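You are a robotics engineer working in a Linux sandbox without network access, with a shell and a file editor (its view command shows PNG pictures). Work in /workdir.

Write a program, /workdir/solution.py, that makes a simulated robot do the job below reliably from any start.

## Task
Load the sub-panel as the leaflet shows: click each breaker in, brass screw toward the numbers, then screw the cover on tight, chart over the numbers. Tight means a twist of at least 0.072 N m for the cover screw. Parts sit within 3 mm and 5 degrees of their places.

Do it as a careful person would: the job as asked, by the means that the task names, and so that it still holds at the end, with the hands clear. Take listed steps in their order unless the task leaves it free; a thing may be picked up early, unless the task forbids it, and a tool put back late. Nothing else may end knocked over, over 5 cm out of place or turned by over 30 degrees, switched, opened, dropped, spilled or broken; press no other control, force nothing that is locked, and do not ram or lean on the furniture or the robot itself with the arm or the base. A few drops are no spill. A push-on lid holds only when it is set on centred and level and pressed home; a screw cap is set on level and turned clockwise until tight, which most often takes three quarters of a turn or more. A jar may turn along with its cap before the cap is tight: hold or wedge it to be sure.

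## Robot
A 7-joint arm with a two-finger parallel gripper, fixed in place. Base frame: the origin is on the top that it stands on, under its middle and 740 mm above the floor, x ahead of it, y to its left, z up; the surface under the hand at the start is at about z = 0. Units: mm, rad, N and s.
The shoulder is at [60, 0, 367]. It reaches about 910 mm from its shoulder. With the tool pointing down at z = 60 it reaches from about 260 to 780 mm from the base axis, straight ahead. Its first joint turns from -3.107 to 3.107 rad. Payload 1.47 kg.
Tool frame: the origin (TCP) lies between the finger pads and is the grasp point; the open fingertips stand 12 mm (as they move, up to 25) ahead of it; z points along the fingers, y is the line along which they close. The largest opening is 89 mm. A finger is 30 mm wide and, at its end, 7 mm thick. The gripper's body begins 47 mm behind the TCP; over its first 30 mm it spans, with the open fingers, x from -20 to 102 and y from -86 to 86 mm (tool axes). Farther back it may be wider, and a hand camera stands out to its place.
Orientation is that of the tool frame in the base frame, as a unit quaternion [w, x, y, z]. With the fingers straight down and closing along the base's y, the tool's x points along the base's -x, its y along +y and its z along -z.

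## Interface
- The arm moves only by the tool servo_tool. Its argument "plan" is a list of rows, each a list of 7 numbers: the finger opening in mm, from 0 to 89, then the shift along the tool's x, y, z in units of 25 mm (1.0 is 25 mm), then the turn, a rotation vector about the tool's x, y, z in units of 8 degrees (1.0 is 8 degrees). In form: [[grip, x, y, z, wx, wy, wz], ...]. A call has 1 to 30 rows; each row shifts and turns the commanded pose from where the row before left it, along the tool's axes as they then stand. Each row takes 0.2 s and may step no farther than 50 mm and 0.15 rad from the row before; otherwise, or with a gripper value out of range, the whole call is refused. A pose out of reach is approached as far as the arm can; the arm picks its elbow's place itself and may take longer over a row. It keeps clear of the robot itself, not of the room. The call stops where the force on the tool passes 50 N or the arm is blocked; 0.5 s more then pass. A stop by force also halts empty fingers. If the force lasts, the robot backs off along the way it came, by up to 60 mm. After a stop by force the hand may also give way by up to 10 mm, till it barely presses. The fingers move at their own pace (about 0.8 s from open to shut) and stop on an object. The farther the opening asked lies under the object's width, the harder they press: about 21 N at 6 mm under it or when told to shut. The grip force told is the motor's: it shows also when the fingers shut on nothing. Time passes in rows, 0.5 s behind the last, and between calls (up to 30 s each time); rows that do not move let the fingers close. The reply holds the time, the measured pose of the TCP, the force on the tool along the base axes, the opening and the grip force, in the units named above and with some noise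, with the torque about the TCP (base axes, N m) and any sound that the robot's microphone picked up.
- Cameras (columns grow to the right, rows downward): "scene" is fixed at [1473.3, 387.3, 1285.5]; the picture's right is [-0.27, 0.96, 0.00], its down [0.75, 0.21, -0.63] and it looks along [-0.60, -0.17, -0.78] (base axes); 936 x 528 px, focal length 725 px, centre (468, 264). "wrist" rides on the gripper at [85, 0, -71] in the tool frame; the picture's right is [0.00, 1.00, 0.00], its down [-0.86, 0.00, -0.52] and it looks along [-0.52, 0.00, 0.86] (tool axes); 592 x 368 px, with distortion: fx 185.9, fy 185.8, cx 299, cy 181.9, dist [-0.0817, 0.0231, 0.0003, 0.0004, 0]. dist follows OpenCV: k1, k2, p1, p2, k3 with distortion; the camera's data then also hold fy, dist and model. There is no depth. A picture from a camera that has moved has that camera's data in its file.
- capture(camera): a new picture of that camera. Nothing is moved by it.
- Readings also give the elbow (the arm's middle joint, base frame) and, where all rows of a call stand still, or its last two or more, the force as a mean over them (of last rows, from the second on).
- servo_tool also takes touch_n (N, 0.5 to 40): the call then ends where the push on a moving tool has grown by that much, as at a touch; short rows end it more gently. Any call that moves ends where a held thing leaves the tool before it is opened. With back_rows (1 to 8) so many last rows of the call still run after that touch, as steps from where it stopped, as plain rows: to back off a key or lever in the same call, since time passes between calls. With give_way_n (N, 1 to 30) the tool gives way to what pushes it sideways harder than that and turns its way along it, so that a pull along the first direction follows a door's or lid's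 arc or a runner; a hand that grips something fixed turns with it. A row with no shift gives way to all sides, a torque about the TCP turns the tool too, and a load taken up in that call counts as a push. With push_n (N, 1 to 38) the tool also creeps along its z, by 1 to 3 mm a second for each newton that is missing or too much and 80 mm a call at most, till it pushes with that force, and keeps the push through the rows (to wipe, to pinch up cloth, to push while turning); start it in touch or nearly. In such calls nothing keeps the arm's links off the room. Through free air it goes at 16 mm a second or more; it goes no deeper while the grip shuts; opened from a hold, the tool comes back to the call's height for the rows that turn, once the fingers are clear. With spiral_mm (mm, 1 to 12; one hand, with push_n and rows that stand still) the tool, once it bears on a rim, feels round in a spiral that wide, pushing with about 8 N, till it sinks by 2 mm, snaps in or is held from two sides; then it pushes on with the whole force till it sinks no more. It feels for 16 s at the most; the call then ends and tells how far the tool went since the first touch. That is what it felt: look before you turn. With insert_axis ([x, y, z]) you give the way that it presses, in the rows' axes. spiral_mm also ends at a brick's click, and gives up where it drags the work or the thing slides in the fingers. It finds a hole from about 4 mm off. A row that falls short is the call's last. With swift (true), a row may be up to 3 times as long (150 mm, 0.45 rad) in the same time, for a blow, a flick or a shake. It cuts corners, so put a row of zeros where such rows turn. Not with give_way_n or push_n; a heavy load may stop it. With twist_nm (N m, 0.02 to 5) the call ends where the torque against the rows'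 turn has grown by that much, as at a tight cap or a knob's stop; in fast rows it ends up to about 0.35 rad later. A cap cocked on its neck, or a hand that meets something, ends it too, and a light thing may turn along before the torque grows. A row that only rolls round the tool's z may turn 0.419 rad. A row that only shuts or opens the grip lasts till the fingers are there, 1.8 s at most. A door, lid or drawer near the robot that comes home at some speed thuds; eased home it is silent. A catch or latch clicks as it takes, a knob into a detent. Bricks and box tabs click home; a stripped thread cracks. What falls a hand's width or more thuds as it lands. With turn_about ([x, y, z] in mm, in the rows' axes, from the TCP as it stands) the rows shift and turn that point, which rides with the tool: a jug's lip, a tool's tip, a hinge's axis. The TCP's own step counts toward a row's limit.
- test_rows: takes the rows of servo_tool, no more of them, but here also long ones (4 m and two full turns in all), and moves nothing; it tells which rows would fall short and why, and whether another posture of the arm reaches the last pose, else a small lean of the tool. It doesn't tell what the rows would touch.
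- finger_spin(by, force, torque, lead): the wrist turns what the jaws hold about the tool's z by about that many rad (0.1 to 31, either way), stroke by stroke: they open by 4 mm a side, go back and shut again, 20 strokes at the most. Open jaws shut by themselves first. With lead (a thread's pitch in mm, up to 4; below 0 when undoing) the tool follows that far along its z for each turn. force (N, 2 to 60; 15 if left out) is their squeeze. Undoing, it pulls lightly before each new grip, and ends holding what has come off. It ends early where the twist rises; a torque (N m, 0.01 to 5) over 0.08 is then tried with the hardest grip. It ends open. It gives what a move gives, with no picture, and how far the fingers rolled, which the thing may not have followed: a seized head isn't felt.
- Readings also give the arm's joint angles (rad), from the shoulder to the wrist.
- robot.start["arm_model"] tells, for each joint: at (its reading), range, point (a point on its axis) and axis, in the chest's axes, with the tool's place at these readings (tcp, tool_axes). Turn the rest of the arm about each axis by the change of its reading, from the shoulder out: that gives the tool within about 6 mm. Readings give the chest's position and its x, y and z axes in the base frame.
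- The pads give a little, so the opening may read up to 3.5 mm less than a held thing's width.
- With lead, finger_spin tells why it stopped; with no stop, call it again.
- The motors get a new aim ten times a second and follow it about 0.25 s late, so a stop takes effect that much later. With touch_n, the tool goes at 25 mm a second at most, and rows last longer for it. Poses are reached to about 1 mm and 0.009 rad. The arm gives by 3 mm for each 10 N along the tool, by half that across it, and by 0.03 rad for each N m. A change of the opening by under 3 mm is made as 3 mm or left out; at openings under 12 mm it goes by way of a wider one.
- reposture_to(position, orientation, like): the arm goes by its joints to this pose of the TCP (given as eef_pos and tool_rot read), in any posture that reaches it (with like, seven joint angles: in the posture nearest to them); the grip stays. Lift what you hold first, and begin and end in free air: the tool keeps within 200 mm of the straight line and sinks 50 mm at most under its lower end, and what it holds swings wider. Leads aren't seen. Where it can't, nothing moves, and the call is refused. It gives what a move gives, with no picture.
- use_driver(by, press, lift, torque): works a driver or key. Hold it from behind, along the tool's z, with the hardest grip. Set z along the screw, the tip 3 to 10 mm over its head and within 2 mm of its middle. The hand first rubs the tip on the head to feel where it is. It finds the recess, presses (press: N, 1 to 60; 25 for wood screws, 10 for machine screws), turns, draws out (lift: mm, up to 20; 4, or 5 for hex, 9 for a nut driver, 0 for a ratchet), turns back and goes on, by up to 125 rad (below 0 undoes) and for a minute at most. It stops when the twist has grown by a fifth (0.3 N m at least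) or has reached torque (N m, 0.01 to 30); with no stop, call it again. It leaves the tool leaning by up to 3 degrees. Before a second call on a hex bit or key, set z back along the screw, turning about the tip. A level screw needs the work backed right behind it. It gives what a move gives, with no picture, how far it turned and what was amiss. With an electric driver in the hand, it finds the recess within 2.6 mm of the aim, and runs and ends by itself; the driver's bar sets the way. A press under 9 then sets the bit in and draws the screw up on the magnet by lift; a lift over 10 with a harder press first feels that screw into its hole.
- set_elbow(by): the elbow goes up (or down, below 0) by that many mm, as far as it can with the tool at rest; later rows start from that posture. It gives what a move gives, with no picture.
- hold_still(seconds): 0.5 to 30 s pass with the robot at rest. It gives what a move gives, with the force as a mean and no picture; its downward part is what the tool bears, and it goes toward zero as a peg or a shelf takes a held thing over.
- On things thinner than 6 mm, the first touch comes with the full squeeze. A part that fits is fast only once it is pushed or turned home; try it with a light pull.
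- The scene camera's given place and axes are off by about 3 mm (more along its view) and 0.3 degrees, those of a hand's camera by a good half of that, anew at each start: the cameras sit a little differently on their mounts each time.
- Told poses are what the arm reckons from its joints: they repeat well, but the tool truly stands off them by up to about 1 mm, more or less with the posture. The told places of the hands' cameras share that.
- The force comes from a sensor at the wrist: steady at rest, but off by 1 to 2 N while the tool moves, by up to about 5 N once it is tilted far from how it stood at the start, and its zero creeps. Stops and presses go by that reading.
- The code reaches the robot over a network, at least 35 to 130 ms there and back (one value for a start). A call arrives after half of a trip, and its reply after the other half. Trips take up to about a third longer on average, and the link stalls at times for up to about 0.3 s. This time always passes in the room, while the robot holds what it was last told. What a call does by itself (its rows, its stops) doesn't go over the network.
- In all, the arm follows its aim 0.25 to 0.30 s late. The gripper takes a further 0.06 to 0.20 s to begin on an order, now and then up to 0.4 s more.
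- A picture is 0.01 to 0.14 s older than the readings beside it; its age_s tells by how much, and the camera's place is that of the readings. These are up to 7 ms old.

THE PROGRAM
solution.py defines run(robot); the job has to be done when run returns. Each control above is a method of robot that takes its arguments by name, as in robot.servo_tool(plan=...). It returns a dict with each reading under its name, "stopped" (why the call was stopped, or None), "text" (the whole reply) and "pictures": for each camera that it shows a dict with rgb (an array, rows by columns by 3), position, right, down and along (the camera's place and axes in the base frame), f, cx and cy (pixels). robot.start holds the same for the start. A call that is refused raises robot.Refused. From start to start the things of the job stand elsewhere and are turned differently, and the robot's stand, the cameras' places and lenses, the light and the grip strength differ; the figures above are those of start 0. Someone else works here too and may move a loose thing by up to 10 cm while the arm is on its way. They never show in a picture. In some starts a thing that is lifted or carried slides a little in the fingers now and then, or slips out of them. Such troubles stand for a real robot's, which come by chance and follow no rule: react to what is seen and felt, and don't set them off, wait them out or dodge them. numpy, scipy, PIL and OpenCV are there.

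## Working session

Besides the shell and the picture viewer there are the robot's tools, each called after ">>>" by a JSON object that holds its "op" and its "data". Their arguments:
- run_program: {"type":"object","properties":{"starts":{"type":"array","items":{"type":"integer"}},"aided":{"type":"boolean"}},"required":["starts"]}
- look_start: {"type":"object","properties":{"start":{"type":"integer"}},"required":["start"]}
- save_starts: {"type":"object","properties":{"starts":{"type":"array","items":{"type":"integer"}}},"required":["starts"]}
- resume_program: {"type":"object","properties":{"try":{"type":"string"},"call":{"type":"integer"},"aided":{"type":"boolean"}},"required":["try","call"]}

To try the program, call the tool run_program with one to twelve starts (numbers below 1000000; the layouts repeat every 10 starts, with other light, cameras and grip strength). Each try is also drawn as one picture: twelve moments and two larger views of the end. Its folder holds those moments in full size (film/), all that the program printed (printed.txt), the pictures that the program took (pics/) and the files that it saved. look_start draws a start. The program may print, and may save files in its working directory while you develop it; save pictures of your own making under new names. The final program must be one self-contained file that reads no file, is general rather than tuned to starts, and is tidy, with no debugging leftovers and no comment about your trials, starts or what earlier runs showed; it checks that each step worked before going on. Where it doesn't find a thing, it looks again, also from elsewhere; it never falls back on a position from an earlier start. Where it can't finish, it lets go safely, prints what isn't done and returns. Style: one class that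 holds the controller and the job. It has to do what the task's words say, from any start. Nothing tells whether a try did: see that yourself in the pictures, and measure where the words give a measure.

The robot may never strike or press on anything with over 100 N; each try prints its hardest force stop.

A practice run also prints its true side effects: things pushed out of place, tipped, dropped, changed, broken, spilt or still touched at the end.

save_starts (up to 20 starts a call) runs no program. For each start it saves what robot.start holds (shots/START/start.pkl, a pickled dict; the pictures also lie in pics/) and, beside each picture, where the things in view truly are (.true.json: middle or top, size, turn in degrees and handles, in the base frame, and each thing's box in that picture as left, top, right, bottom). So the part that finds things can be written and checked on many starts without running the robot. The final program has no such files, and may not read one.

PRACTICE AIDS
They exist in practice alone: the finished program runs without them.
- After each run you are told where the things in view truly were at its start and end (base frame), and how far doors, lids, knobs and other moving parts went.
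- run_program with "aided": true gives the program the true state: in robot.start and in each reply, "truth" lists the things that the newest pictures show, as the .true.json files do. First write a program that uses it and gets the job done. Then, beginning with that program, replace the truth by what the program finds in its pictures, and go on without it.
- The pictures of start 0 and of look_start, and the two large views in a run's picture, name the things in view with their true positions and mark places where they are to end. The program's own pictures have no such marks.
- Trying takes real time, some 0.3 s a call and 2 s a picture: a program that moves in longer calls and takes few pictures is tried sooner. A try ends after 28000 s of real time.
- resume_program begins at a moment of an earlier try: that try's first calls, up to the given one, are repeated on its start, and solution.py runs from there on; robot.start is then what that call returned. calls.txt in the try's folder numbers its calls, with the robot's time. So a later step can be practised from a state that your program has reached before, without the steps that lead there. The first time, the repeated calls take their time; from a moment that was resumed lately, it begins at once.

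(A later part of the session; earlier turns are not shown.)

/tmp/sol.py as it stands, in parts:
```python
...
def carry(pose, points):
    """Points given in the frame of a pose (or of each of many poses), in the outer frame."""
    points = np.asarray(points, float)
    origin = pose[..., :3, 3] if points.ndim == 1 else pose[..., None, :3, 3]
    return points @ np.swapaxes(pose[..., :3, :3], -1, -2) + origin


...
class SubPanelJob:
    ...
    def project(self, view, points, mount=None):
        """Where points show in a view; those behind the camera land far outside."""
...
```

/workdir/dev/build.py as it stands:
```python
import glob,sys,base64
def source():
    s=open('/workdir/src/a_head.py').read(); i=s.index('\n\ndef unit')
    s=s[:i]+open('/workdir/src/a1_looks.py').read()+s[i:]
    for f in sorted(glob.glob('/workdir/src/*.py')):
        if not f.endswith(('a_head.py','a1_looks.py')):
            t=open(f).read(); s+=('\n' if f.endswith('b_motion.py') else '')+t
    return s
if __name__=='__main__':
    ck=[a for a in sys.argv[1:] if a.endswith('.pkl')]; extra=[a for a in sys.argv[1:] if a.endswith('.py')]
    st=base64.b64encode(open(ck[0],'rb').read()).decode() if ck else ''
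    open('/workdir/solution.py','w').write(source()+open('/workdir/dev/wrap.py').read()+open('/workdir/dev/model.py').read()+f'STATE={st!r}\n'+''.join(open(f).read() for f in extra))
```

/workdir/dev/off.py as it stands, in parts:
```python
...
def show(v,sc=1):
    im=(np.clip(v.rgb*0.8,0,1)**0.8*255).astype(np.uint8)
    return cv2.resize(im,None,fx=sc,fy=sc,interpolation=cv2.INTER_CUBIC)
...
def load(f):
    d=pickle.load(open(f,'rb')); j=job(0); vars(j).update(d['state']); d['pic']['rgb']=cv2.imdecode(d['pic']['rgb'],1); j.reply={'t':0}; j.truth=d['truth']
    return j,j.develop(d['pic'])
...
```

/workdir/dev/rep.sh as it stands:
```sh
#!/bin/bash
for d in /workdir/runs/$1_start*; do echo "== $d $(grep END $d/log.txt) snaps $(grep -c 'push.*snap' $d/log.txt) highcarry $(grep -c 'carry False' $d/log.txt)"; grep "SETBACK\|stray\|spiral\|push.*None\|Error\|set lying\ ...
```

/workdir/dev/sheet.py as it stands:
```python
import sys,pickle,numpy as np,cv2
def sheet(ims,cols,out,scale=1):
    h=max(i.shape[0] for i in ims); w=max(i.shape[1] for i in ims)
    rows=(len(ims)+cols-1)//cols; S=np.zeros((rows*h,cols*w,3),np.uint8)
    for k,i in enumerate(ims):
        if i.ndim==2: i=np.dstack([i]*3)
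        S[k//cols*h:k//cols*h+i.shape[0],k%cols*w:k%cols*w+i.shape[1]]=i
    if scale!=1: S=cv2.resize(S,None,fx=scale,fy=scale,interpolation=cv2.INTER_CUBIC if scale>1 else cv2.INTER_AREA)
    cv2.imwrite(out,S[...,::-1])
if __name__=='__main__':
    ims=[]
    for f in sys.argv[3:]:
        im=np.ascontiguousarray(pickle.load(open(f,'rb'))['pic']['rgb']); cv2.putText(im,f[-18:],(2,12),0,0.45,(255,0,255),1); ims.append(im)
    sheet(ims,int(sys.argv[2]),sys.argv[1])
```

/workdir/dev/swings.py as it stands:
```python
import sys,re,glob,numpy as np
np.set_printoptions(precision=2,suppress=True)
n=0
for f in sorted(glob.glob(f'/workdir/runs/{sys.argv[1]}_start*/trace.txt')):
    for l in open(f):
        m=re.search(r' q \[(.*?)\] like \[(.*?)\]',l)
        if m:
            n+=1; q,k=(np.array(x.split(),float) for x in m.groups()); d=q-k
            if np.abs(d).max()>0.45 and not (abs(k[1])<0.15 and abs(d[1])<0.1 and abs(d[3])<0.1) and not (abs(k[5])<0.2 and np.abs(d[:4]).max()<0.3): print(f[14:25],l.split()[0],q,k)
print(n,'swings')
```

>>> {"op": "run_program", "data": {"starts": [80,81,82,83,84,85,86,87,88,89], "aided": true}}

```text
start 80: the program ran to its end; ended at 2206 s after 1273 calls; force stops 0; side effects: none; picture: runs/046_start80/film.png
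truly, at the start (base frame, mm): grey sub-panel middle [605.0, 89.0, 33.0], turned 45.0 degrees; sub-panel cover middle [741.0, 437.0, 29.0], turned 119.0 degrees; twenty amp breaker middle [294.0, -316.0, 12.0], turned -46.0 degrees; ground fault breaker middle [362.0, -12.0, 12.0], turned 56.0 degrees; ground fault breaker middle [339.0, 141.0, 12.0], turned 40.0 degrees; fifteen amp breaker middle [460.0, 206.0, 12.0], turned 157.0 degrees; twenty amp breaker middle [530.0, -163.0, 12.0], turned 58.0 degrees; fifteen amp breaker middle [357.0, -209.0, 12.0], turned -41.0 degrees; ground fault breaker middle [185.0, -74.0, 37.0], turned -30.0 degrees; fifteen amp breaker middle [268.0, 62.0, 12.0], turned 53.0 degrees; twenty amp breaker middle [463.0, -264.0, 12.0], turned 166.0 degrees; fifteen amp breaker middle [343.0, -111.0, 37.0], turned 43.0 degrees; cover screw middle [436.0, -345.0, 4.0], turned -75.0 degrees; cover screw middle [408.0, 82.0, 4.0], turned 0.0 degrees; leaflet middle [277.0, 314.0, 133.0], turned 43.0 degrees
truly, at the end (base frame, mm): grey sub-panel middle [605.0, 89.0, 33.0], turned 45.0 degrees; sub-panel cover middle [605.0, 88.0, 79.0], turned 45.0 degrees; twenty amp breaker middle [668.0, 151.0, 53.0], turned 45.0 degrees; ground fault breaker middle [560.0, 44.0, 53.0], turned 45.0 degrees; ground fault breaker middle [632.0, 115.0, 53.0], turned 45.0 degrees; fifteen amp breaker middle [614.0, 98.0, 53.0], turned 45.0 degrees; twenty amp breaker middle [596.0, 80.0, 53.0], turned 45.0 degrees; fifteen amp breaker middle [650.0, 133.0, 53.0], turned 45.0 degrees; ground fault breaker middle [542.0, 26.0, 53.0], turned 45.0 degrees; fifteen amp breaker middle [686.0, 169.0, 53.0], turned 45.0 degrees; twenty amp breaker middle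 [524.0, 8.0, 53.0], turned 45.0 degrees; fifteen amp breaker middle [578.0, 62.0, 53.0], turned 45.0 degrees; cover screw middle [670.0, 23.0, 63.0], turned 31.0 degrees
The sub-panel is loaded and its cover is screwed on tight.
filled 10 calls 1272

start 81: the program ran to its end; ended at 1918 s after 1092 calls; force stops 0; side effects: none; picture: runs/046_start81/film.png
truly, at the start (base frame, mm): grey sub-panel middle [576.0, 122.0, 33.0], turned 45.0 degrees; sub-panel cover middle [741.0, 464.0, 29.0], turned 154.0 degrees; twenty amp breaker middle [301.0, -309.0, 12.0], turned 114.0 degrees; ground fault breaker middle [335.0, 136.0, 12.0], turned -14.0 degrees; ground fault breaker middle [459.0, -141.0, 12.0], turned -6.0 degrees; fifteen amp breaker middle [295.0, 29.0, 12.0], turned -134.0 degrees; twenty amp breaker middle [294.0, -142.0, 12.0], turned -121.0 degrees; fifteen amp breaker middle [501.0, -211.0, 12.0], turned -21.0 degrees; ground fault breaker middle [379.0, -45.0, 12.0], turned 98.0 degrees; fifteen amp breaker middle [407.0, 221.0, 12.0], turned -42.0 degrees; twenty amp breaker middle [434.0, -279.0, 12.0], turned 157.0 degrees; fifteen amp breaker middle [207.0, -191.0, 12.0], turned -160.0 degrees; cover screw middle [260.0, -248.0, 4.0], turned -46.0 degrees; cover screw middle [227.0, 121.0, 4.0], turned 38.0 degrees; cross screwdriver middle [661.0, -36.0, 15.0], turned 42.0 degrees; leaflet middle [278.0, 366.0, 133.0], turned 42.0 degrees
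truly, at the end (base frame, mm): grey sub-panel middle [576.0, 122.0, 33.0], turned 45.0 degrees; sub-panel cover middle [577.0, 122.0, 79.0], turned 45.0 degrees; twenty amp breaker middle [495.0, 42.0, 53.0], turned 45.0 degrees; ground fault breaker middle [603.0, 149.0, 53.0], turned 45.0 degrees; ground fault breaker middle [531.0, 77.0, 53.0], turned 45.0 degrees; fifteen amp breaker middle [549.0, 95.0, 53.0], turned 45.0 degrees; twenty amp breaker middle [567.0, 113.0, 53.0], turned 45.0 degrees; fifteen amp breaker middle [621.0, 167.0, 53.0], turned 45.0 degrees; ground fault breaker middle [513.0, 59.0, 53.0], turned 45.0 degrees; fifteen amp breaker middle [657.0, 203.0, 53.0], turned 45.0 degrees; twenty amp breaker middle [639.0, 185.0, 53.0], turned 45.0 degrees; fifteen amp breaker middle [585.0, 131.0, 53.0], turned 45.0 degrees; cover screw middle [641.0, 57.0, 63.0], turned -166.0 degrees
The sub-panel is loaded and its cover is screwed on tight.
filled 10 calls 1091

start 82: the program ran to its end; ended at 2408 s after 1386 calls; force stops 0; side effects: none; picture: runs/046_start82/film.png
truly, at the start (base frame, mm): grey sub-panel middle [534.0, -184.0, 33.0], turned 95.0 degrees; sub-panel cover middle [895.0, -140.0, 26.0], turned -66.0 degrees; twenty amp breaker middle [3.0, -406.0, 12.0], turned 94.0 degrees; ground fault breaker middle [131.0, -453.0, 12.0], turned -86.0 degrees; ground fault breaker middle [331.0, -164.0, 12.0], turned -37.0 degrees; fifteen amp breaker middle [201.0, -141.0, 37.0], turned 0.0 degrees; twenty amp breaker middle [196.0, -43.0, 12.0], turned 3.0 degrees; fifteen amp breaker middle [217.0, -337.0, 12.0], turned 174.0 degrees; ground fault breaker middle [211.0, -234.0, 12.0], turned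 177.0 degrees; fifteen amp breaker middle [331.0, -282.0, 12.0], turned 125.0 degrees; twenty amp breaker middle [107.0, -329.0, 37.0], turned 91.0 degrees; fifteen amp breaker middle [295.0, -401.0, 12.0], turned 2.0 degrees; cross screwdriver middle [473.0, -404.0, 15.0], turned 7.0 degrees; leaflet middle [379.0, 129.0, 133.0], turned 0.0 degrees
truly, at the end (base frame, mm): grey sub-panel middle [534.0, -184.0, 33.0], turned 95.0 degrees; sub-panel cover middle [535.0, -184.0, 79.0], turned 95.0 degrees; twenty amp breaker middle [535.0, -197.0, 53.0], turned 95.0 degrees; ground fault breaker middle [540.0, -247.0, 53.0], turned 95.0 degrees; ground fault breaker middle [531.0, -146.0, 53.0], turned 95.0 degrees; fifteen amp breaker middle [538.0, -222.0, 53.0], turned 95.0 degrees; twenty amp breaker middle [526.0, -96.0, 53.0], turned 95.0 degrees; fifteen amp breaker middle [529.0, -121.0, 53.0], turned 95.0 degrees; ground fault breaker middle [542.0, -273.0, 53.0], turned 95.0 degrees; fifteen amp breaker middle [524.0, -70.0, 53.0], turned 95.0 degrees; twenty amp breaker middle [544.0, -298.0, 53.0], turned 95.0 degrees; fifteen amp breaker middle [533.0, -172.0, 53.0], turned 95.0 degrees; cover screw middle [626.0, -176.0, 63.0], turned -71.0 degrees; cross screwdriver middle [488.0, -434.0, 13.0], turned 29.0 degrees
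Stopped, as the fingers shut on the wrong width. Not done: tighten the upper screw; tighten the lower screw; put the driver back; make sure of the breakers.
filled 10 calls 1385

start 83: the program ran to its end; ended at 1948 s after 1055 calls; force stops 0; side effects: none; picture: runs/046_start83/film.png
truly, at the start (base frame, mm): grey sub-panel middle [605.0, 18.0, 33.0], turned 45.0 degrees; sub-panel cover middle [812.0, 270.0, 29.0], turned -58.0 degrees; twenty amp breaker middle [510.0, -275.0, 12.0], turned -71.0 degrees; ground fault breaker middle [326.0, -431.0, 12.0], turned -120.0 degrees; ground fault breaker middle [354.0, -70.0, 12.0], turned -60.0 degrees; fifteen amp breaker middle [216.0, -258.0, 37.0], turned 130.0 degrees; twenty amp breaker middle [440.0, 138.0, 12.0], turned 77.0 degrees; fifteen amp breaker middle [289.0, -316.0, 12.0], turned -51.0 degrees; ground fault breaker middle [444.0, -151.0, 12.0], turned -24.0 degrees; fifteen amp breaker middle [339.0, 62.0, 12.0], turned 105.0 degrees; twenty amp breaker middle [450.0, -382.0, 12.0], turned -84.0 degrees; fifteen amp breaker middle [326.0, -214.0, 12.0], turned -38.0 degrees; cover screw middle [360.0, -275.0, 4.0], turned 46.0 degrees; cover screw middle [397.0, 5.0, 4.0], turned -72.0 degrees
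truly, at the end (base frame, mm): grey sub-panel middle [605.0, 18.0, 33.0], turned 45.0 degrees; sub-panel cover middle [605.0, 18.0, 79.0], turned 45.0 degrees; twenty amp breaker middle [524.0, -63.0, 53.0], turned 45.0 degrees; ground fault breaker middle [542.0, -45.0, 53.0], turned 45.0 degrees; ground fault breaker middle [560.0, -27.0, 53.0], turned 45.0 degrees; fifteen amp breaker middle [578.0, -9.0, 53.0], turned 45.0 degrees; twenty amp breaker middle [668.0, 81.0, 53.0], turned 45.0 degrees; fifteen amp breaker middle [650.0, 63.0, 53.0], turned 45.0 degrees; ground fault breaker middle [632.0, 45.0, 53.0], turned 45.0 degrees; fifteen amp breaker middle [614.0, 27.0, 53.0], turned 45.0 degrees; twenty amp breaker middle [596.0, 9.0, 53.0], turned 45.0 degrees; fifteen amp breaker middle [686.0, 99.0, 53.0], turned 44.0 degrees; cover screw middle [670.0, -47.0, 63.0], turned -139.0 degrees
The sub-panel is loaded and its cover is screwed on tight.
filled 10 calls 1055

start 84: the program ran to its end; ended at 2015 s after 1125 calls; force stops 0; side effects: none; picture: runs/046_start84/film.png
truly, at the start (base frame, mm): grey sub-panel middle [573.0, 119.0, 33.0], turned 44.0 degrees; sub-panel cover middle [756.0, 476.0, 29.0], turned 44.0 degrees; twenty amp breaker middle [357.0, -172.0, 12.0], turned -21.0 degrees; ground fault breaker middle [260.0, 35.0, 12.0], turned -55.0 degrees; ground fault breaker middle [213.0, -181.0, 12.0], turned 135.0 degrees; fifteen amp breaker middle [545.0, -181.0, 12.0], turned 171.0 degrees; twenty amp breaker middle [465.0, -92.0, 12.0], turned -134.0 degrees; fifteen amp breaker middle [437.0, -143.0, 37.0], turned 43.0 degrees; ground fault breaker middle [472.0, 278.0, 12.0], turned 179.0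 degrees; fifteen amp breaker middle [380.0, -20.0, 12.0], turned -93.0 degrees; twenty amp breaker middle [256.0, -293.0, 12.0], turned 67.0 degrees; fifteen amp breaker middle [295.0, -83.0, 12.0], turned -115.0 degrees; cover screw middle [320.0, -161.0, 4.0], turned 163.0 degrees; cover screw middle [323.0, 156.0, 4.0], turned -24.0 degrees; cross screwdriver middle [699.0, 13.0, 15.0], turned 55.0 degrees; leaflet middle [347.0, 430.0, 133.0], turned 50.0 degrees
truly, at the end (base frame, mm): grey sub-panel middle [574.0, 119.0, 33.0], turned 44.0 degrees; sub-panel cover middle [574.0, 119.0, 79.0], turned 44.0 degrees; twenty amp breaker middle [638.0, 180.0, 53.0], turned 44.0 degrees; ground fault breaker middle [528.0, 75.0, 53.0], turned 44.0 degrees; ground fault breaker middle [510.0, 57.0, 53.0], turned 44.0 degrees; fifteen amp breaker middle [583.0, 128.0, 53.0], turned 44.0 degrees; twenty amp breaker middle [565.0, 110.0, 53.0], turned 44.0 degrees; fifteen amp breaker middle [546.0, 93.0, 53.0], turned 44.0 degrees; ground fault breaker middle [601.0, 145.0, 53.0], turned 44.0 degrees; fifteen amp breaker middle [657.0, 198.0, 53.0], turned 44.0 degrees; twenty amp breaker middle [491.0, 40.0, 53.0], turned 44.0 degrees; fifteen amp breaker middle [620.0, 163.0, 53.0], turned 44.0 degrees
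The sub-panel is loaded and its cover is screwed on tight.
filled 10 calls 1123

start 85: the program ran to its end; ended at 1901 s after 1048 calls; force stops 0; side effects: none; picture: runs/046_start85/film.png
truly, at the start (base frame, mm): grey sub-panel middle [605.0, 18.0, 33.0], turned 45.0 degrees; sub-panel cover middle [749.0, 326.0, 29.0], turned -46.0 degrees; twenty amp breaker middle [352.0, -429.0, 12.0], turned -29.0 degrees; ground fault breaker middle [348.0, -80.0, 12.0], turned 35.0 degrees; ground fault breaker middle [523.0, -220.0, 12.0], turned -58.0 degrees; fifteen amp breaker middle [365.0, 57.0, 12.0], turned -159.0 degrees; twenty amp breaker middle [473.0, -348.0, 12.0], turned -48.0 degrees; fifteen amp breaker middle [281.0, -356.0, 12.0], turned 49.0 degrees; ground fault breaker middle [564.0, 250.0, 12.0], turned 46.0 degrees; fifteen amp breaker middle [489.0, 187.0, 12.0], turned 54.0 degrees; twenty amp breaker middle [429.0, -272.0, 12.0], turned 132.0 degrees; fifteen amp breaker middle [349.0, -241.0, 12.0], turned 121.0 degrees; cover screw middle [413.0, 87.0, 4.0], turned -174.0 degrees; cross screwdriver middle [682.0, -121.0, 15.0], turned 38.0 degrees; leaflet middle [318.0, 260.0, 133.0], turned 41.0 degrees
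truly, at the end (base frame, mm): grey sub-panel middle [605.0, 18.0, 33.0], turned 45.0 degrees; sub-panel cover middle [605.0, 18.0, 79.0], turned 45.0 degrees; twenty amp breaker middle [524.0, -63.0, 53.0], turned 45.0 degrees; ground fault breaker middle [542.0, -45.0, 53.0], turned 45.0 degrees; ground fault breaker middle [632.0, 45.0, 53.0], turned 45.0 degrees; fifteen amp breaker middle [686.0, 99.0, 53.0], turned 45.0 degrees; twenty amp breaker middle [596.0, 9.0, 53.0], turned 45.0 degrees; fifteen amp breaker middle [578.0, -9.0, 53.0], turned 45.0 degrees; ground fault breaker middle [560.0, -27.0, 53.0], turned 45.0 degrees; fifteen amp breaker middle [614.0, 27.0, 53.0], turned 45.0 degrees; twenty amp breaker middle [668.0, 81.0, 53.0], turned 45.0 degrees; fifteen amp breaker middle [650.0, 63.0, 53.0], turned 45.0 degrees; cover screw middle [670.0, -47.0, 63.0], turned -160.0 degrees; cross screwdriver middle [683.0, -120.0, 15.0], turned 39.0 degrees
The sub-panel is loaded and its cover is screwed on tight.
filled 10 calls 1048

start 86: the program ran to its end; ended at 1984 s after 1114 calls; force stops 0; side effects: none; picture: runs/046_start86/film.png
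truly, at the start (base frame, mm): grey sub-panel middle [603.0, 31.0, 33.0], turned 43.0 degrees; sub-panel cover middle [792.0, 365.0, 29.0], turned 153.0 degrees; twenty amp breaker middle [512.0, -278.0, 12.0], turned 16.0 degrees; ground fault breaker middle [246.0, -252.0, 12.0], turned 144.0 degrees; ground fault breaker middle [477.0, -163.0, 37.0], turned 119.0 degrees; fifteen amp breaker middle [338.0, 26.0, 12.0], turned 94.0 degrees; twenty amp breaker middle [349.0, -464.0, 12.0], turned 53.0 degrees; fifteen amp breaker middle [417.0, -108.0, 12.0], turned 35.0 degrees; ground fault breaker middle [503.0, 195.0, 12.0], turned -75.0 degrees; fifteen amp breaker middle [217.0, -49.0, 12.0], turned -95.0 degrees; twenty amp breaker middle [444.0, -358.0, 12.0], turned -11.0 degrees; fifteen amp breaker middle [390.0, -231.0, 12.0], turned 121.0 degrees; cover screw middle [325.0, -375.0, 4.0], turned 61.0 degrees; cover screw middle [314.0, -174.0, 4.0], turned 130.0 degrees
truly, at the end (base frame, mm): grey sub-panel middle [603.0, 32.0, 33.0], turned 43.0 degrees; sub-panel cover middle [603.0, 32.0, 79.0], turned 43.0 degrees; twenty amp breaker middle [668.0, 92.0, 53.0], turned 43.0 degrees; ground fault breaker middle [557.0, -12.0, 53.0], turned 43.0 degrees; ground fault breaker middle [538.0, -29.0, 53.0], turned 43.0 degrees; fifteen amp breaker middle [650.0, 75.0, 53.0], turned 43.0 degrees; twenty amp breaker middle [594.0, 23.0, 53.0], turned 43.0 degrees; fifteen amp breaker middle [613.0, 40.0, 53.0], turned 43.0 degrees; ground fault breaker middle [631.0, 58.0, 53.0], turned 43.0 degrees; fifteen amp breaker middle [687.0, 109.0, 53.0], turned 43.0 degrees; twenty amp breaker middle [520.0, -46.0, 53.0], turned 43.0 degrees; fifteen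 amp breaker middle [575.0, 6.0, 53.0], turned 43.0 degrees; cover screw middle [666.0, -36.0, 63.0], turned -131.0 degrees
The sub-panel is loaded and its cover is screwed on tight.
filled 10 calls 1114

start 87: the program ran to its end; ended at 3146 s after 1903 calls; force stops 1, the hardest at 50 N; side effects: none; picture: runs/046_start87/film.png
truly, at the start (base frame, mm): grey sub-panel middle [600.0, 30.0, 33.0], turned 42.0 degrees; sub-panel cover middle [833.0, 232.0, 29.0], turned 131.0 degrees; twenty amp breaker middle [439.0, -351.0, 12.0], turned 99.0 degrees; ground fault breaker middle [294.0, -276.0, 37.0], turned 50.0 degrees; ground fault breaker middle [547.0, -203.0, 37.0], turned 52.0 degrees; fifteen amp breaker middle [442.0, -145.0, 12.0], turned 36.0 degrees; twenty amp breaker middle [279.0, 20.0, 12.0], turned 52.0 degrees; fifteen amp breaker middle [472.0, -249.0, 37.0], turned 43.0 degrees; ground fault breaker middle [531.0, 241.0, 12.0], turned -11.0 degrees; fifteen amp breaker middle [263.0, -323.0, 12.0], turned 52.0 degrees; twenty amp breaker middle [538.0, -301.0, 12.0], turned 13.0 degrees; fifteen amp breaker middle [346.0, -197.0, 12.0], turned -85.0 degrees; cover screw middle [413.0, 58.0, 4.0], turned -159.0 degrees; leaflet middle [305.0, 271.0, 133.0], turned 46.0 degrees
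truly, at the end (base frame, mm): grey sub-panel middle [601.0, 30.0, 33.0], turned 42.0 degrees; sub-panel cover middle [600.0, 30.0, 79.0], turned 42.0 degrees; twenty amp breaker middle [516.0, -47.0, 53.0], turned 42.0 degrees; ground fault breaker middle [535.0, -30.0, 53.0], turned 42.0 degrees; ground fault breaker middle [554.0, -13.0, 53.0], turned 43.0 degrees; fifteen amp breaker middle [648.0, 73.0, 53.0], turned 42.0 degrees; twenty amp breaker middle [667.0, 90.0, 53.0], turned 42.0 degrees; fifteen amp breaker middle [573.0, 4.0, 53.0], turned 42.0 degrees; ground fault breaker middle [629.0, 56.0, 53.0], turned 42.0 degrees; fifteen amp breaker middle [610.0, 38.0, 53.0], turned 42.0 degrees; twenty amp breaker middle [591.0, 21.0, 53.0], turned 42.0 degrees; fifteen amp breaker middle [685.0, 107.0, 53.0], turned 42.0 degrees; cover screw middle [663.0, -38.0, 63.0], turned -155.0 degrees; cross screwdriver middle [673.0, -109.0, 16.0], turned 45.0 degrees
The sub-panel is loaded and its cover is screwed on tight.
filled 10 calls 1902

start 88: the program ran to its end; ended at 2075 s after 1131 calls; force stops 0; side effects: none; picture: runs/046_start88/film.png
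truly, at the start (base frame, mm): grey sub-panel middle [614.0, 119.0, 33.0], turned -44.0 degrees; sub-panel cover middle [817.0, 369.0, 28.0], turned -69.0 degrees; twenty amp breaker middle [360.0, -431.0, 12.0], turned 105.0 degrees; ground fault breaker middle [576.0, -258.0, 12.0], turned -72.0 degrees; ground fault breaker middle [343.0, -240.0, 12.0], turned -86.0 degrees; fifteen amp breaker middle [292.0, -51.0, 37.0], turned 24.0 degrees; twenty amp breaker middle [447.0, -358.0, 12.0], turned 43.0 degrees; fifteen amp breaker middle [511.0, -253.0, 12.0], turned 107.0 degrees; ground fault breaker middle [248.0, -330.0, 12.0], turned -123.0 degrees; fifteen amp breaker middle [425.0, -138.0, 12.0], turned 16.0 degrees; twenty amp breaker middle [568.0, -82.0, 12.0], turned -42.0 degrees; fifteen amp breaker middle [474.0, 6.0, 12.0], turned 76.0 degrees; cover screw middle [345.0, 104.0, 4.0], turned -150.0 degrees; cover screw middle [532.0, -163.0, 3.0], turned 178.0 degrees
truly, at the end (base frame, mm): grey sub-panel middle [615.0, 119.0, 33.0], turned -44.0 degrees; sub-panel cover middle [615.0, 119.0, 79.0], turned -44.0 degrees; twenty amp breaker middle [606.0, 128.0, 53.0], turned -44.0 degrees; ground fault breaker middle [643.0, 93.0, 53.0], turned -44.0 degrees; ground fault breaker middle [569.0, 163.0, 53.0], turned -44.0 degrees; fifteen amp breaker middle [588.0, 145.0, 53.0], turned -44.0 degrees; twenty amp breaker middle [533.0, 198.0, 53.0], turned -44.0 degrees; fifteen amp breaker middle [661.0, 75.0, 53.0], turned -44.0 degrees; ground fault breaker middle [551.0, 181.0, 53.0], turned -44.0 degrees; fifteen amp breaker middle [698.0, 40.0, 53.0], turned -44.0 degrees; twenty amp breaker middle [679.0, 57.0, 53.0], turned -44.0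 degrees; fifteen amp breaker middle [624.0, 110.0, 53.0], turned -44.0 degrees; cover screw middle [679.0, 185.0, 63.0], turned 102.0 degrees
The sub-panel is loaded and its cover is screwed on tight.
filled 10 calls 1131

start 89: the program ran to its end; ended at 2641 s after 1486 calls; force stops 0; side effects: none; picture: runs/046_start89/film.png
truly, at the start (base frame, mm): grey sub-panel middle [534.0, 88.0, 33.0], turned 45.0 degrees; sub-panel cover middle [795.0, 377.0, 26.0], turned 123.0 degrees; twenty amp breaker middle [278.0, -340.0, 12.0], turned -122.0 degrees; ground fault breaker middle [128.0, -190.0, 12.0], turned -123.0 degrees; ground fault breaker middle [518.0, -191.0, 12.0], turned 81.0 degrees; fifteen amp breaker middle [305.0, -200.0, 12.0], turned -133.0 degrees; twenty amp breaker middle [298.0, -41.0, 12.0], turned -81.0 degrees; fifteen amp breaker middle [339.0, 128.0, 12.0], turned -48.0 degrees; ground fault breaker middle [195.0, 42.0, 12.0], turned -98.0 degrees; fifteen amp breaker middle [452.0, 252.0, 12.0], turned 133.0 degrees; twenty amp breaker middle [431.0, -264.0, 12.0], turned 112.0 degrees; fifteen amp breaker middle [398.0, -104.0, 12.0], turned 147.0 degrees; cover screw middle [391.0, -201.0, 4.0], turned 32.0 degrees; cover screw middle [220.0, -209.0, 4.0], turned -87.0 degrees
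truly, at the end (base frame, mm): grey sub-panel middle [534.0, 89.0, 33.0], turned 45.0 degrees; sub-panel cover middle [535.0, 89.0, 79.0], turned 45.0 degrees; twenty amp breaker middle [453.0, 8.0, 53.0], turned 45.0 degrees; ground fault breaker middle [489.0, 44.0, 53.0], turned 45.0 degrees; ground fault breaker middle [471.0, 26.0, 53.0], turned 45.0 degrees; fifteen amp breaker middle [507.0, 62.0, 53.0], turned 45.0 degrees; twenty amp breaker middle [597.0, 151.0, 53.0], turned 45.0 degrees; fifteen amp breaker middle [543.0, 98.0, 53.0], turned 45.0 degrees; ground fault breaker middle [561.0, 116.0, 53.0], turned 45.0 degrees; fifteen amp breaker middle [579.0, 134.0, 53.0], turned 45.0 degrees; twenty amp breaker middle [525.0, 80.0, 53.0], turned 45.0 degrees; fifteen amp breaker middle [615.0, 169.0, 53.0], turned 45.0 degrees; cover screw middle [599.0, 24.0, 63.0], turned -146.0 degrees
The sub-panel is loaded and its cover is screwed on tight.
filled 10 calls 1485
```

```bash
cd /workdir/dev; ./rep.sh 046 130 22 | grep -v "breakers [0-9]* of\|set lying"; python3 swings.py 046; sed -n '/stage 17/,$p' ../runs/046_start82/log.txt | grep -v "again\|breakers" | cut -c1-150
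```

```text
== /workdir/runs/046_start80 1272 t2206 END 1084.01 138.34 snaps 10 highcarry 1
135 t213 SETBACK something lies in the way
487 t774 SETBACK the arm was stopped: the held thing left the tool; the commanded pose is now the measured one
796 t1271 SETBACK the arm was stopped: stopped in row 6: the held thing left the tool; the commanded pose is now the measured one
== /workdir/runs/046_start81 1091 t1918 END 952.03 96.73 snaps 10 highcarry 1
== /workdir/runs/046_start82 1385 t2408 END 1136.08 179.38 snaps 10 highcarry 0
26 t37 SETBACK did not find the panel, its cover, the driver, the leaflet or the table's edges
237 t380 SETBACK the arm was stopped: stopped in row 28: the held thing left the tool; the commanded pose is now the measured one
475 t765 SETBACK the arm was stopped: stopped in row 6: the held thing left the tool; the commanded pose is now the measured one
720 t1158 SETBACK the arm was stopped: stopped in row 22: the held thing left the tool; the commanded pose is now the measured one
1126 t2012 SETBACK the arm was stopped: stopped in row 2: the held thing left the tool; the commanded pose is now the measured one
1161 t2061 SETBACK the fingers shut on the wrong width
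1195 t2107 SETBACK the fingers shut on the wrong width
1232 t2166 SETBACK the fingers shut on the wrong width
1269 t2223 SETBACK the fingers shut on the wrong width
1303 t2279 SETBACK the fingers shut on the wrong width
1341 t2340 SETBACK the fingers shut on the wrong width
== /workdir/runs/046_start83 1055 t1948 END 970.82 104.18 snaps 10 highcarry 0
82 t142 SETBACK the breaker did not click in
== /workdir/runs/046_start84 1123 t2015 END 1012.53 113.06 snaps 10 highcarry 2
213 t341 SETBACK the arm was stopped: stopped in row 3: the held thing left the tool; the commanded pose is now the measured one
310 t503 SETBACK the arm was stopped: stopped in row 4: the held thing left the tool; the commanded pose is now the measured one
1083 t1965 SETBACK something lies in the way
== /workdir/runs/046_start85 1048 t1901 END 924.95 102.25 snaps 10 highcarry 0
428 t677 SETBACK the arm was stopped: stopped in row 30: the held thing left the tool; the commanded pose is now the measured one
== /workdir/runs/046_start86 1114 t1984 END 996.44 126.2 snaps 10 highcarry 0
245 t396 SETBACK the arm was stopped: the held thing left the tool; the commanded pose is now the measured one
303 t486 SETBACK the arm was stopped: stopped in row 2: the held thing left the tool; the commanded pose is now the measured one
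355 t568 SETBACK the fingers met something
615 t979 SETBACK the arm was stopped: stopped in row 8: the held thing left the tool; the commanded pose is now the measured one
== /workdir/runs/046_start87 1902 t3146 END 1594.42 277.09 snaps 10 highcarry 1
97 t183 SETBACK the arm was stopped: stopped in row 10: the held thing left the tool; the commanded pose is now the measured one
123 t213 stray head yellow 0.9999986 [ 289. -270.   43.]
136 t241 stray yellow [5787.67 5771.78 5766.65 5755.94 5743.92 5729.69 5728.7  5718.59]
136 t241 stray head yellow 0.9785867 [511. -87.  71.]
148 t271 stray yellow [4375.87 4362.23 4360.41 4352.67 4346.81 4344.43 4344.05 4340.03]
362 t565 SETBACK the breaker would not stand where it can be taken
382 t591 stray head yellow 0.9677493 [511. -87.  71.]
394 t619 stray yellow [2830.69 2821.75 2818.34 2811.69 2807.55 2757.14 2753.42 2717.56]
594 t891 SETBACK the arm was stopped: stopped in row 2: the held thing left the tool; the commanded pose is now the measured one
619 t919 stray head yellow 0.97767836 [511. -87.  71.]
631 t945 stray yellow [1812.07 1811.28 1811.08 1803.22 1803.21 1799.02 1798.11 1781.28]
799 t1177 SETBACK the arm was stopped: stopped in row 3: the held thing left the tool; the commanded pose is now the measured one
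820 t1204 stray head yellow 0.9749754 [511. -87.  71.]
832 t1230 stray yellow [2641.05 2640.81 2636.78 2635.82 2634.91 2632.81 2627.98 2608.54]
859 t1282 SETBACK the arm was stopped: stopped in row 2: the held thing left the tool; the commanded pose is now the measured one
1097 t1687 SETBACK the arm was stopped: the held thing left the tool; the commanded pose is now the measured one
== /workdir/runs/046_start88 1131 t2075 END 1043.17 126.42 snaps 10 highcarry 0
90 t163 SETBACK the arm was stopped: stopped in row 5: the held thing left the tool; the commanded pose is now the measured one
376 t626 SETBACK the arm was stopped: stopped in row 1: the held thing left the tool; the commanded pose is now the measured one
521 t860 SETBACK the arm was stopped: stopped in row 5: the held thing left the tool; the commanded pose is now the measured one
== /workdir/runs/046_start89 1485 t2641 END 1339.89 240.89 snaps 10 highcarry 1
88 t156 SETBACK something lies in the way
231 t412 SETBACK the arm was stopped: stopped in row 6: the held thing left the tool; the commanded pose is now the measured one
504 t859 SETBACK the arm was stopped: stopped in row 29: the held thing left the tool; the commanded pose is now the measured one
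526 t886 stray head blue 0.7683205 [340. 264.  29.]
539 t912 stray blue [9303.68 9300.42 9300.35 9294.46 9289.34 9284.4  9282.73 9282.16]
547 t937 SETBACK the fingers met something
572 t967 stray head blue 0.74705064 [340. 264.  29.]
585 t992 stray blue [8998.67 8997.72 8987.78 8985.36 8984.89 8983.23 8973.24 8961.15]
594 t1020 SETBACK the fingers met something
618 t1048 stray head blue 0.7261717 [340. 264.  29.]
630 t1070 stray blue [6423.98 6423.11 6417.66 6397.51 6393.76 6377.98 6362.04 6356.79]
638 t1096 SETBACK the fingers met something
662 t1125 stray head blue 0.75331604 [340. 264.  29.]
675 t1150 stray blue [9752.3  9747.53 9734.93 9733.92 9719.53 9717.22 9708.17 9701.77]
2226 swings
1105 t1983 CHECKPOINT 1105 stage 17
1110 t1990 driver 0.74 [ 2.47  0.85 -0.21] [ 414.36 -410.92   14.62]
1124 t2009 took 33.2 [ 0.9   0.   -0.44]
1125 t2011 carry True 42.0 50 0.0 0.02 255.44
1125 t2011 no hop 0 None 50 [ 0.   -0.01 -0.    0.01  0.01  0.01 -0.  ]
1126 t2012 SETBACK the arm was stopped: stopped in row 2: the held thing left the tool; the commanded pose is now the measured one
1152 t2047 driver 0.56 [0.4  0.13 0.01] [ 436.31 -463.72   14.98]
1160 t2059 width 29.6
1161 t2061 SETBACK the fingers shut on the wrong width
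1186 t2093 driver 0.61 [ 0.6   0.18 -0.35] [ 436.45 -463.6    14.61]
1194 t2106 width 29.6
1195 t2107 SETBACK the fingers shut on the wrong width
1219 t2141 driver 0.56 [ 0.15  0.19 -0.01] [ 436.05 -463.76   14.98]
1222 t2147 shift 33.5 [ 0.33  0.12 -0.94] [-98.38 100.01  -6.86]
1231 t2165 width 29.6
1232 t2166 SETBACK the fingers shut on the wrong width
1255 t2196 driver 0.6 [0.36 0.41 0.01] [ 436.15 -463.47   14.98]
1258 t2203 shift 33.5 [ 0.07  0.   -1.  ] [-87.82  94.63  -6.12]
1268 t2222 width 29.6
1269 t2223 SETBACK the fingers shut on the wrong width
1292 t2255 driver 0.58 [0.53 0.48 0.03] [ 436.28 -463.34   14.99]
1295 t2261 shift 33.5 [-0.19  0.   -0.98] [-87.79  94.65  -6.13]
1302 t2278 width 30.0
1303 t2279 SETBACK the fingers shut on the wrong width
1326 t2310 driver 0.58 [0.42 1.01 0.02] [ 435.96 -462.91   14.99]
1329 t2316 shift 33.5 [ 0.07  0.24 -0.97] [-99.53  98.86  -6.95]
1340 t2339 width 30.0
1341 t2340 SETBACK the fingers shut on the wrong width
1365 t2371 driver 0.61 [0.41 0.59 0.01] [ 436.13 -463.3    14.98]
1368 t2377 shift 33.5 [ 0.56  0.   -0.83] [-77.03  89.47  -5.37]
1376 t2396 width 30.0
1377 t2398 SETBACK the fingers shut on the wrong width
1385 t2408 END 1136.08 179.38
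```

```bash
cd /workdir/runs/046_start82; head -12 log.txt | cut -c1-150; sed -n '1123,1128p' trace.txt | cut -c1-300; ls v115*.pkl v1110.pkl; cd ../../dev; cat > /tmp/e.py <<'E'
from off import *
ims=[]
for f in ('v1110','v1152','v1365'):
    j,v=load(f'/workdir/runs/046_start82/{f}.pkl')
    print([ (t['centre'],t['yaw'],t.get('tilt'),t.get('size')) for t in j.truth if 'driver' in t['name']])
    im=show(v,3); p=j.project(v,carry(j.driver.pose,[40,0,0]))*3; x,y=np.int32(p)
    ims.append(im[max(y-300,0):max(y-300,0)+600,max(x-200,0):max(x-200,0)+400])
cv2.imwrite('/workdir/v/a.png',np.hstack(ims)[...,::-1])
E
./py /tmp/e.py
```

```text
0 t0 CHECKPOINT 0 stage 0
20 t24 find panel 0.92
20 t24 find cover 18 0.89 0.51 [ 892.62 -138.04   17.8 ] [-0.39 -7.33]
20 t24 find cover 45 0.83 0.52 [ 892.55 -138.12   17.99] [-0.51 -7.28]
20 t24 find cover 76 0.76 0.21 [1001.3   -95.38   63.36] [-0.   14.48]
20 t24 table 0.77 0.56 [ 492.33 -117.97] 0.01
26 t37 find panel 0.93
26 t37 find cover 18 0.89 0.57 [ 890.28 -139.03   21.79] [ 1.47 -7.48]
26 t37 find cover 45 0.81 0.57 [ 890.18 -138.99   21.88] [ 1.46 -7.49]
26 t37 find cover 76 0.74 0.26 [997.32 -96.63  70.1 ] [ 0.68 24.84]
26 t37 table 0.76 0.62 [ 492.32 -118.05] -0.02
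26 t37 SETBACK did not find the panel, its cover, the driver, the leaflet or the table's edges
1123 servo_tool {'plan': (1, [0.0, 0.0, 0.0], 48.0)} t=2007.5 eef_pos=[421.7, -410.4, 26.0] ft_force=[0.4, -0.3, 0.2] torque=[0.04, 0.05, 0.05] opening=48.1 q [-1.36  1.32  0.04  1.52 -1.64 -1.    0.36]
1124 servo_tool {'plan': (1, [0.0, 0.0, 0.0], 0.0)} t=2008.8 eef_pos=[422.6, -410.2, 25.6] ft_force=[0.4, -0.7, 0.2] torque=[0.05, 0.05, 0.07] opening=33.2 q [-1.35  1.32  0.04  1.5  -1.65 -1.    0.37]
1125 servo_tool {'plan': (3, [36.4, 0.0, -21.0], 0.0)} t=2010.8 eef_pos=[422.6, -410.0, 67.6] ft_force=[0.4, -0.8, -0.8] torque=[0.07, 0.08, 0.11] opening=33.2 q [-1.35  1.19  0.03  1.61 -1.65 -1.01  0.4 ]
1126 servo_tool {'plan': (2, [49.0, -16.8, 8.2], 0.0)} t=2012.0 eef_pos=[452.5, -389.9, 105.0] ft_force=[0.2, -0.2, -0.2] torque=[0.04, -0.01, 0.03] opening=0.0 stopped=stopped in row 2: the held thing left the tool; the commanded pose is now the measured one q [-1.3   0.93  0.09  1.9  -1.51 -0.79  
1127 hold_still {'seconds': 0.5} t=2013.1 eef_pos=[452.5, -389.9, 104.9] ft_force=[0.0, -0.2, -0.2] torque=[0.03, -0.02, 0.04] opening=0.0 q [-1.3   0.93  0.09  1.9  -1.51 -0.79  0.27]
1128 servo_tool {'plan': (3, [-0.0, -0.0, -45.0], 0.0), 'touch_n': 8} t=2015.6 eef_pos=[416.0, -389.8, 131.9] ft_force=[0.4, -0.5, 0.1] torque=[0.07, 0.04, 0.07] opening=0.0 q [-1.34  0.83  0.05  1.98 -1.57 -0.84  0.3 ]
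v1110.pkl
v1152.pkl
[([473.0, -404.0, 15.0], 7.0, 0, [204.0, 34.0, 31.0])]
[([488.0, -434.0, 13.0], 29.0, 79, [204.0, 34.0, 31.0])]
[([488.0, -434.0, 13.0], 29.0, 79, [204.0, 34.0, 31.0])]
```

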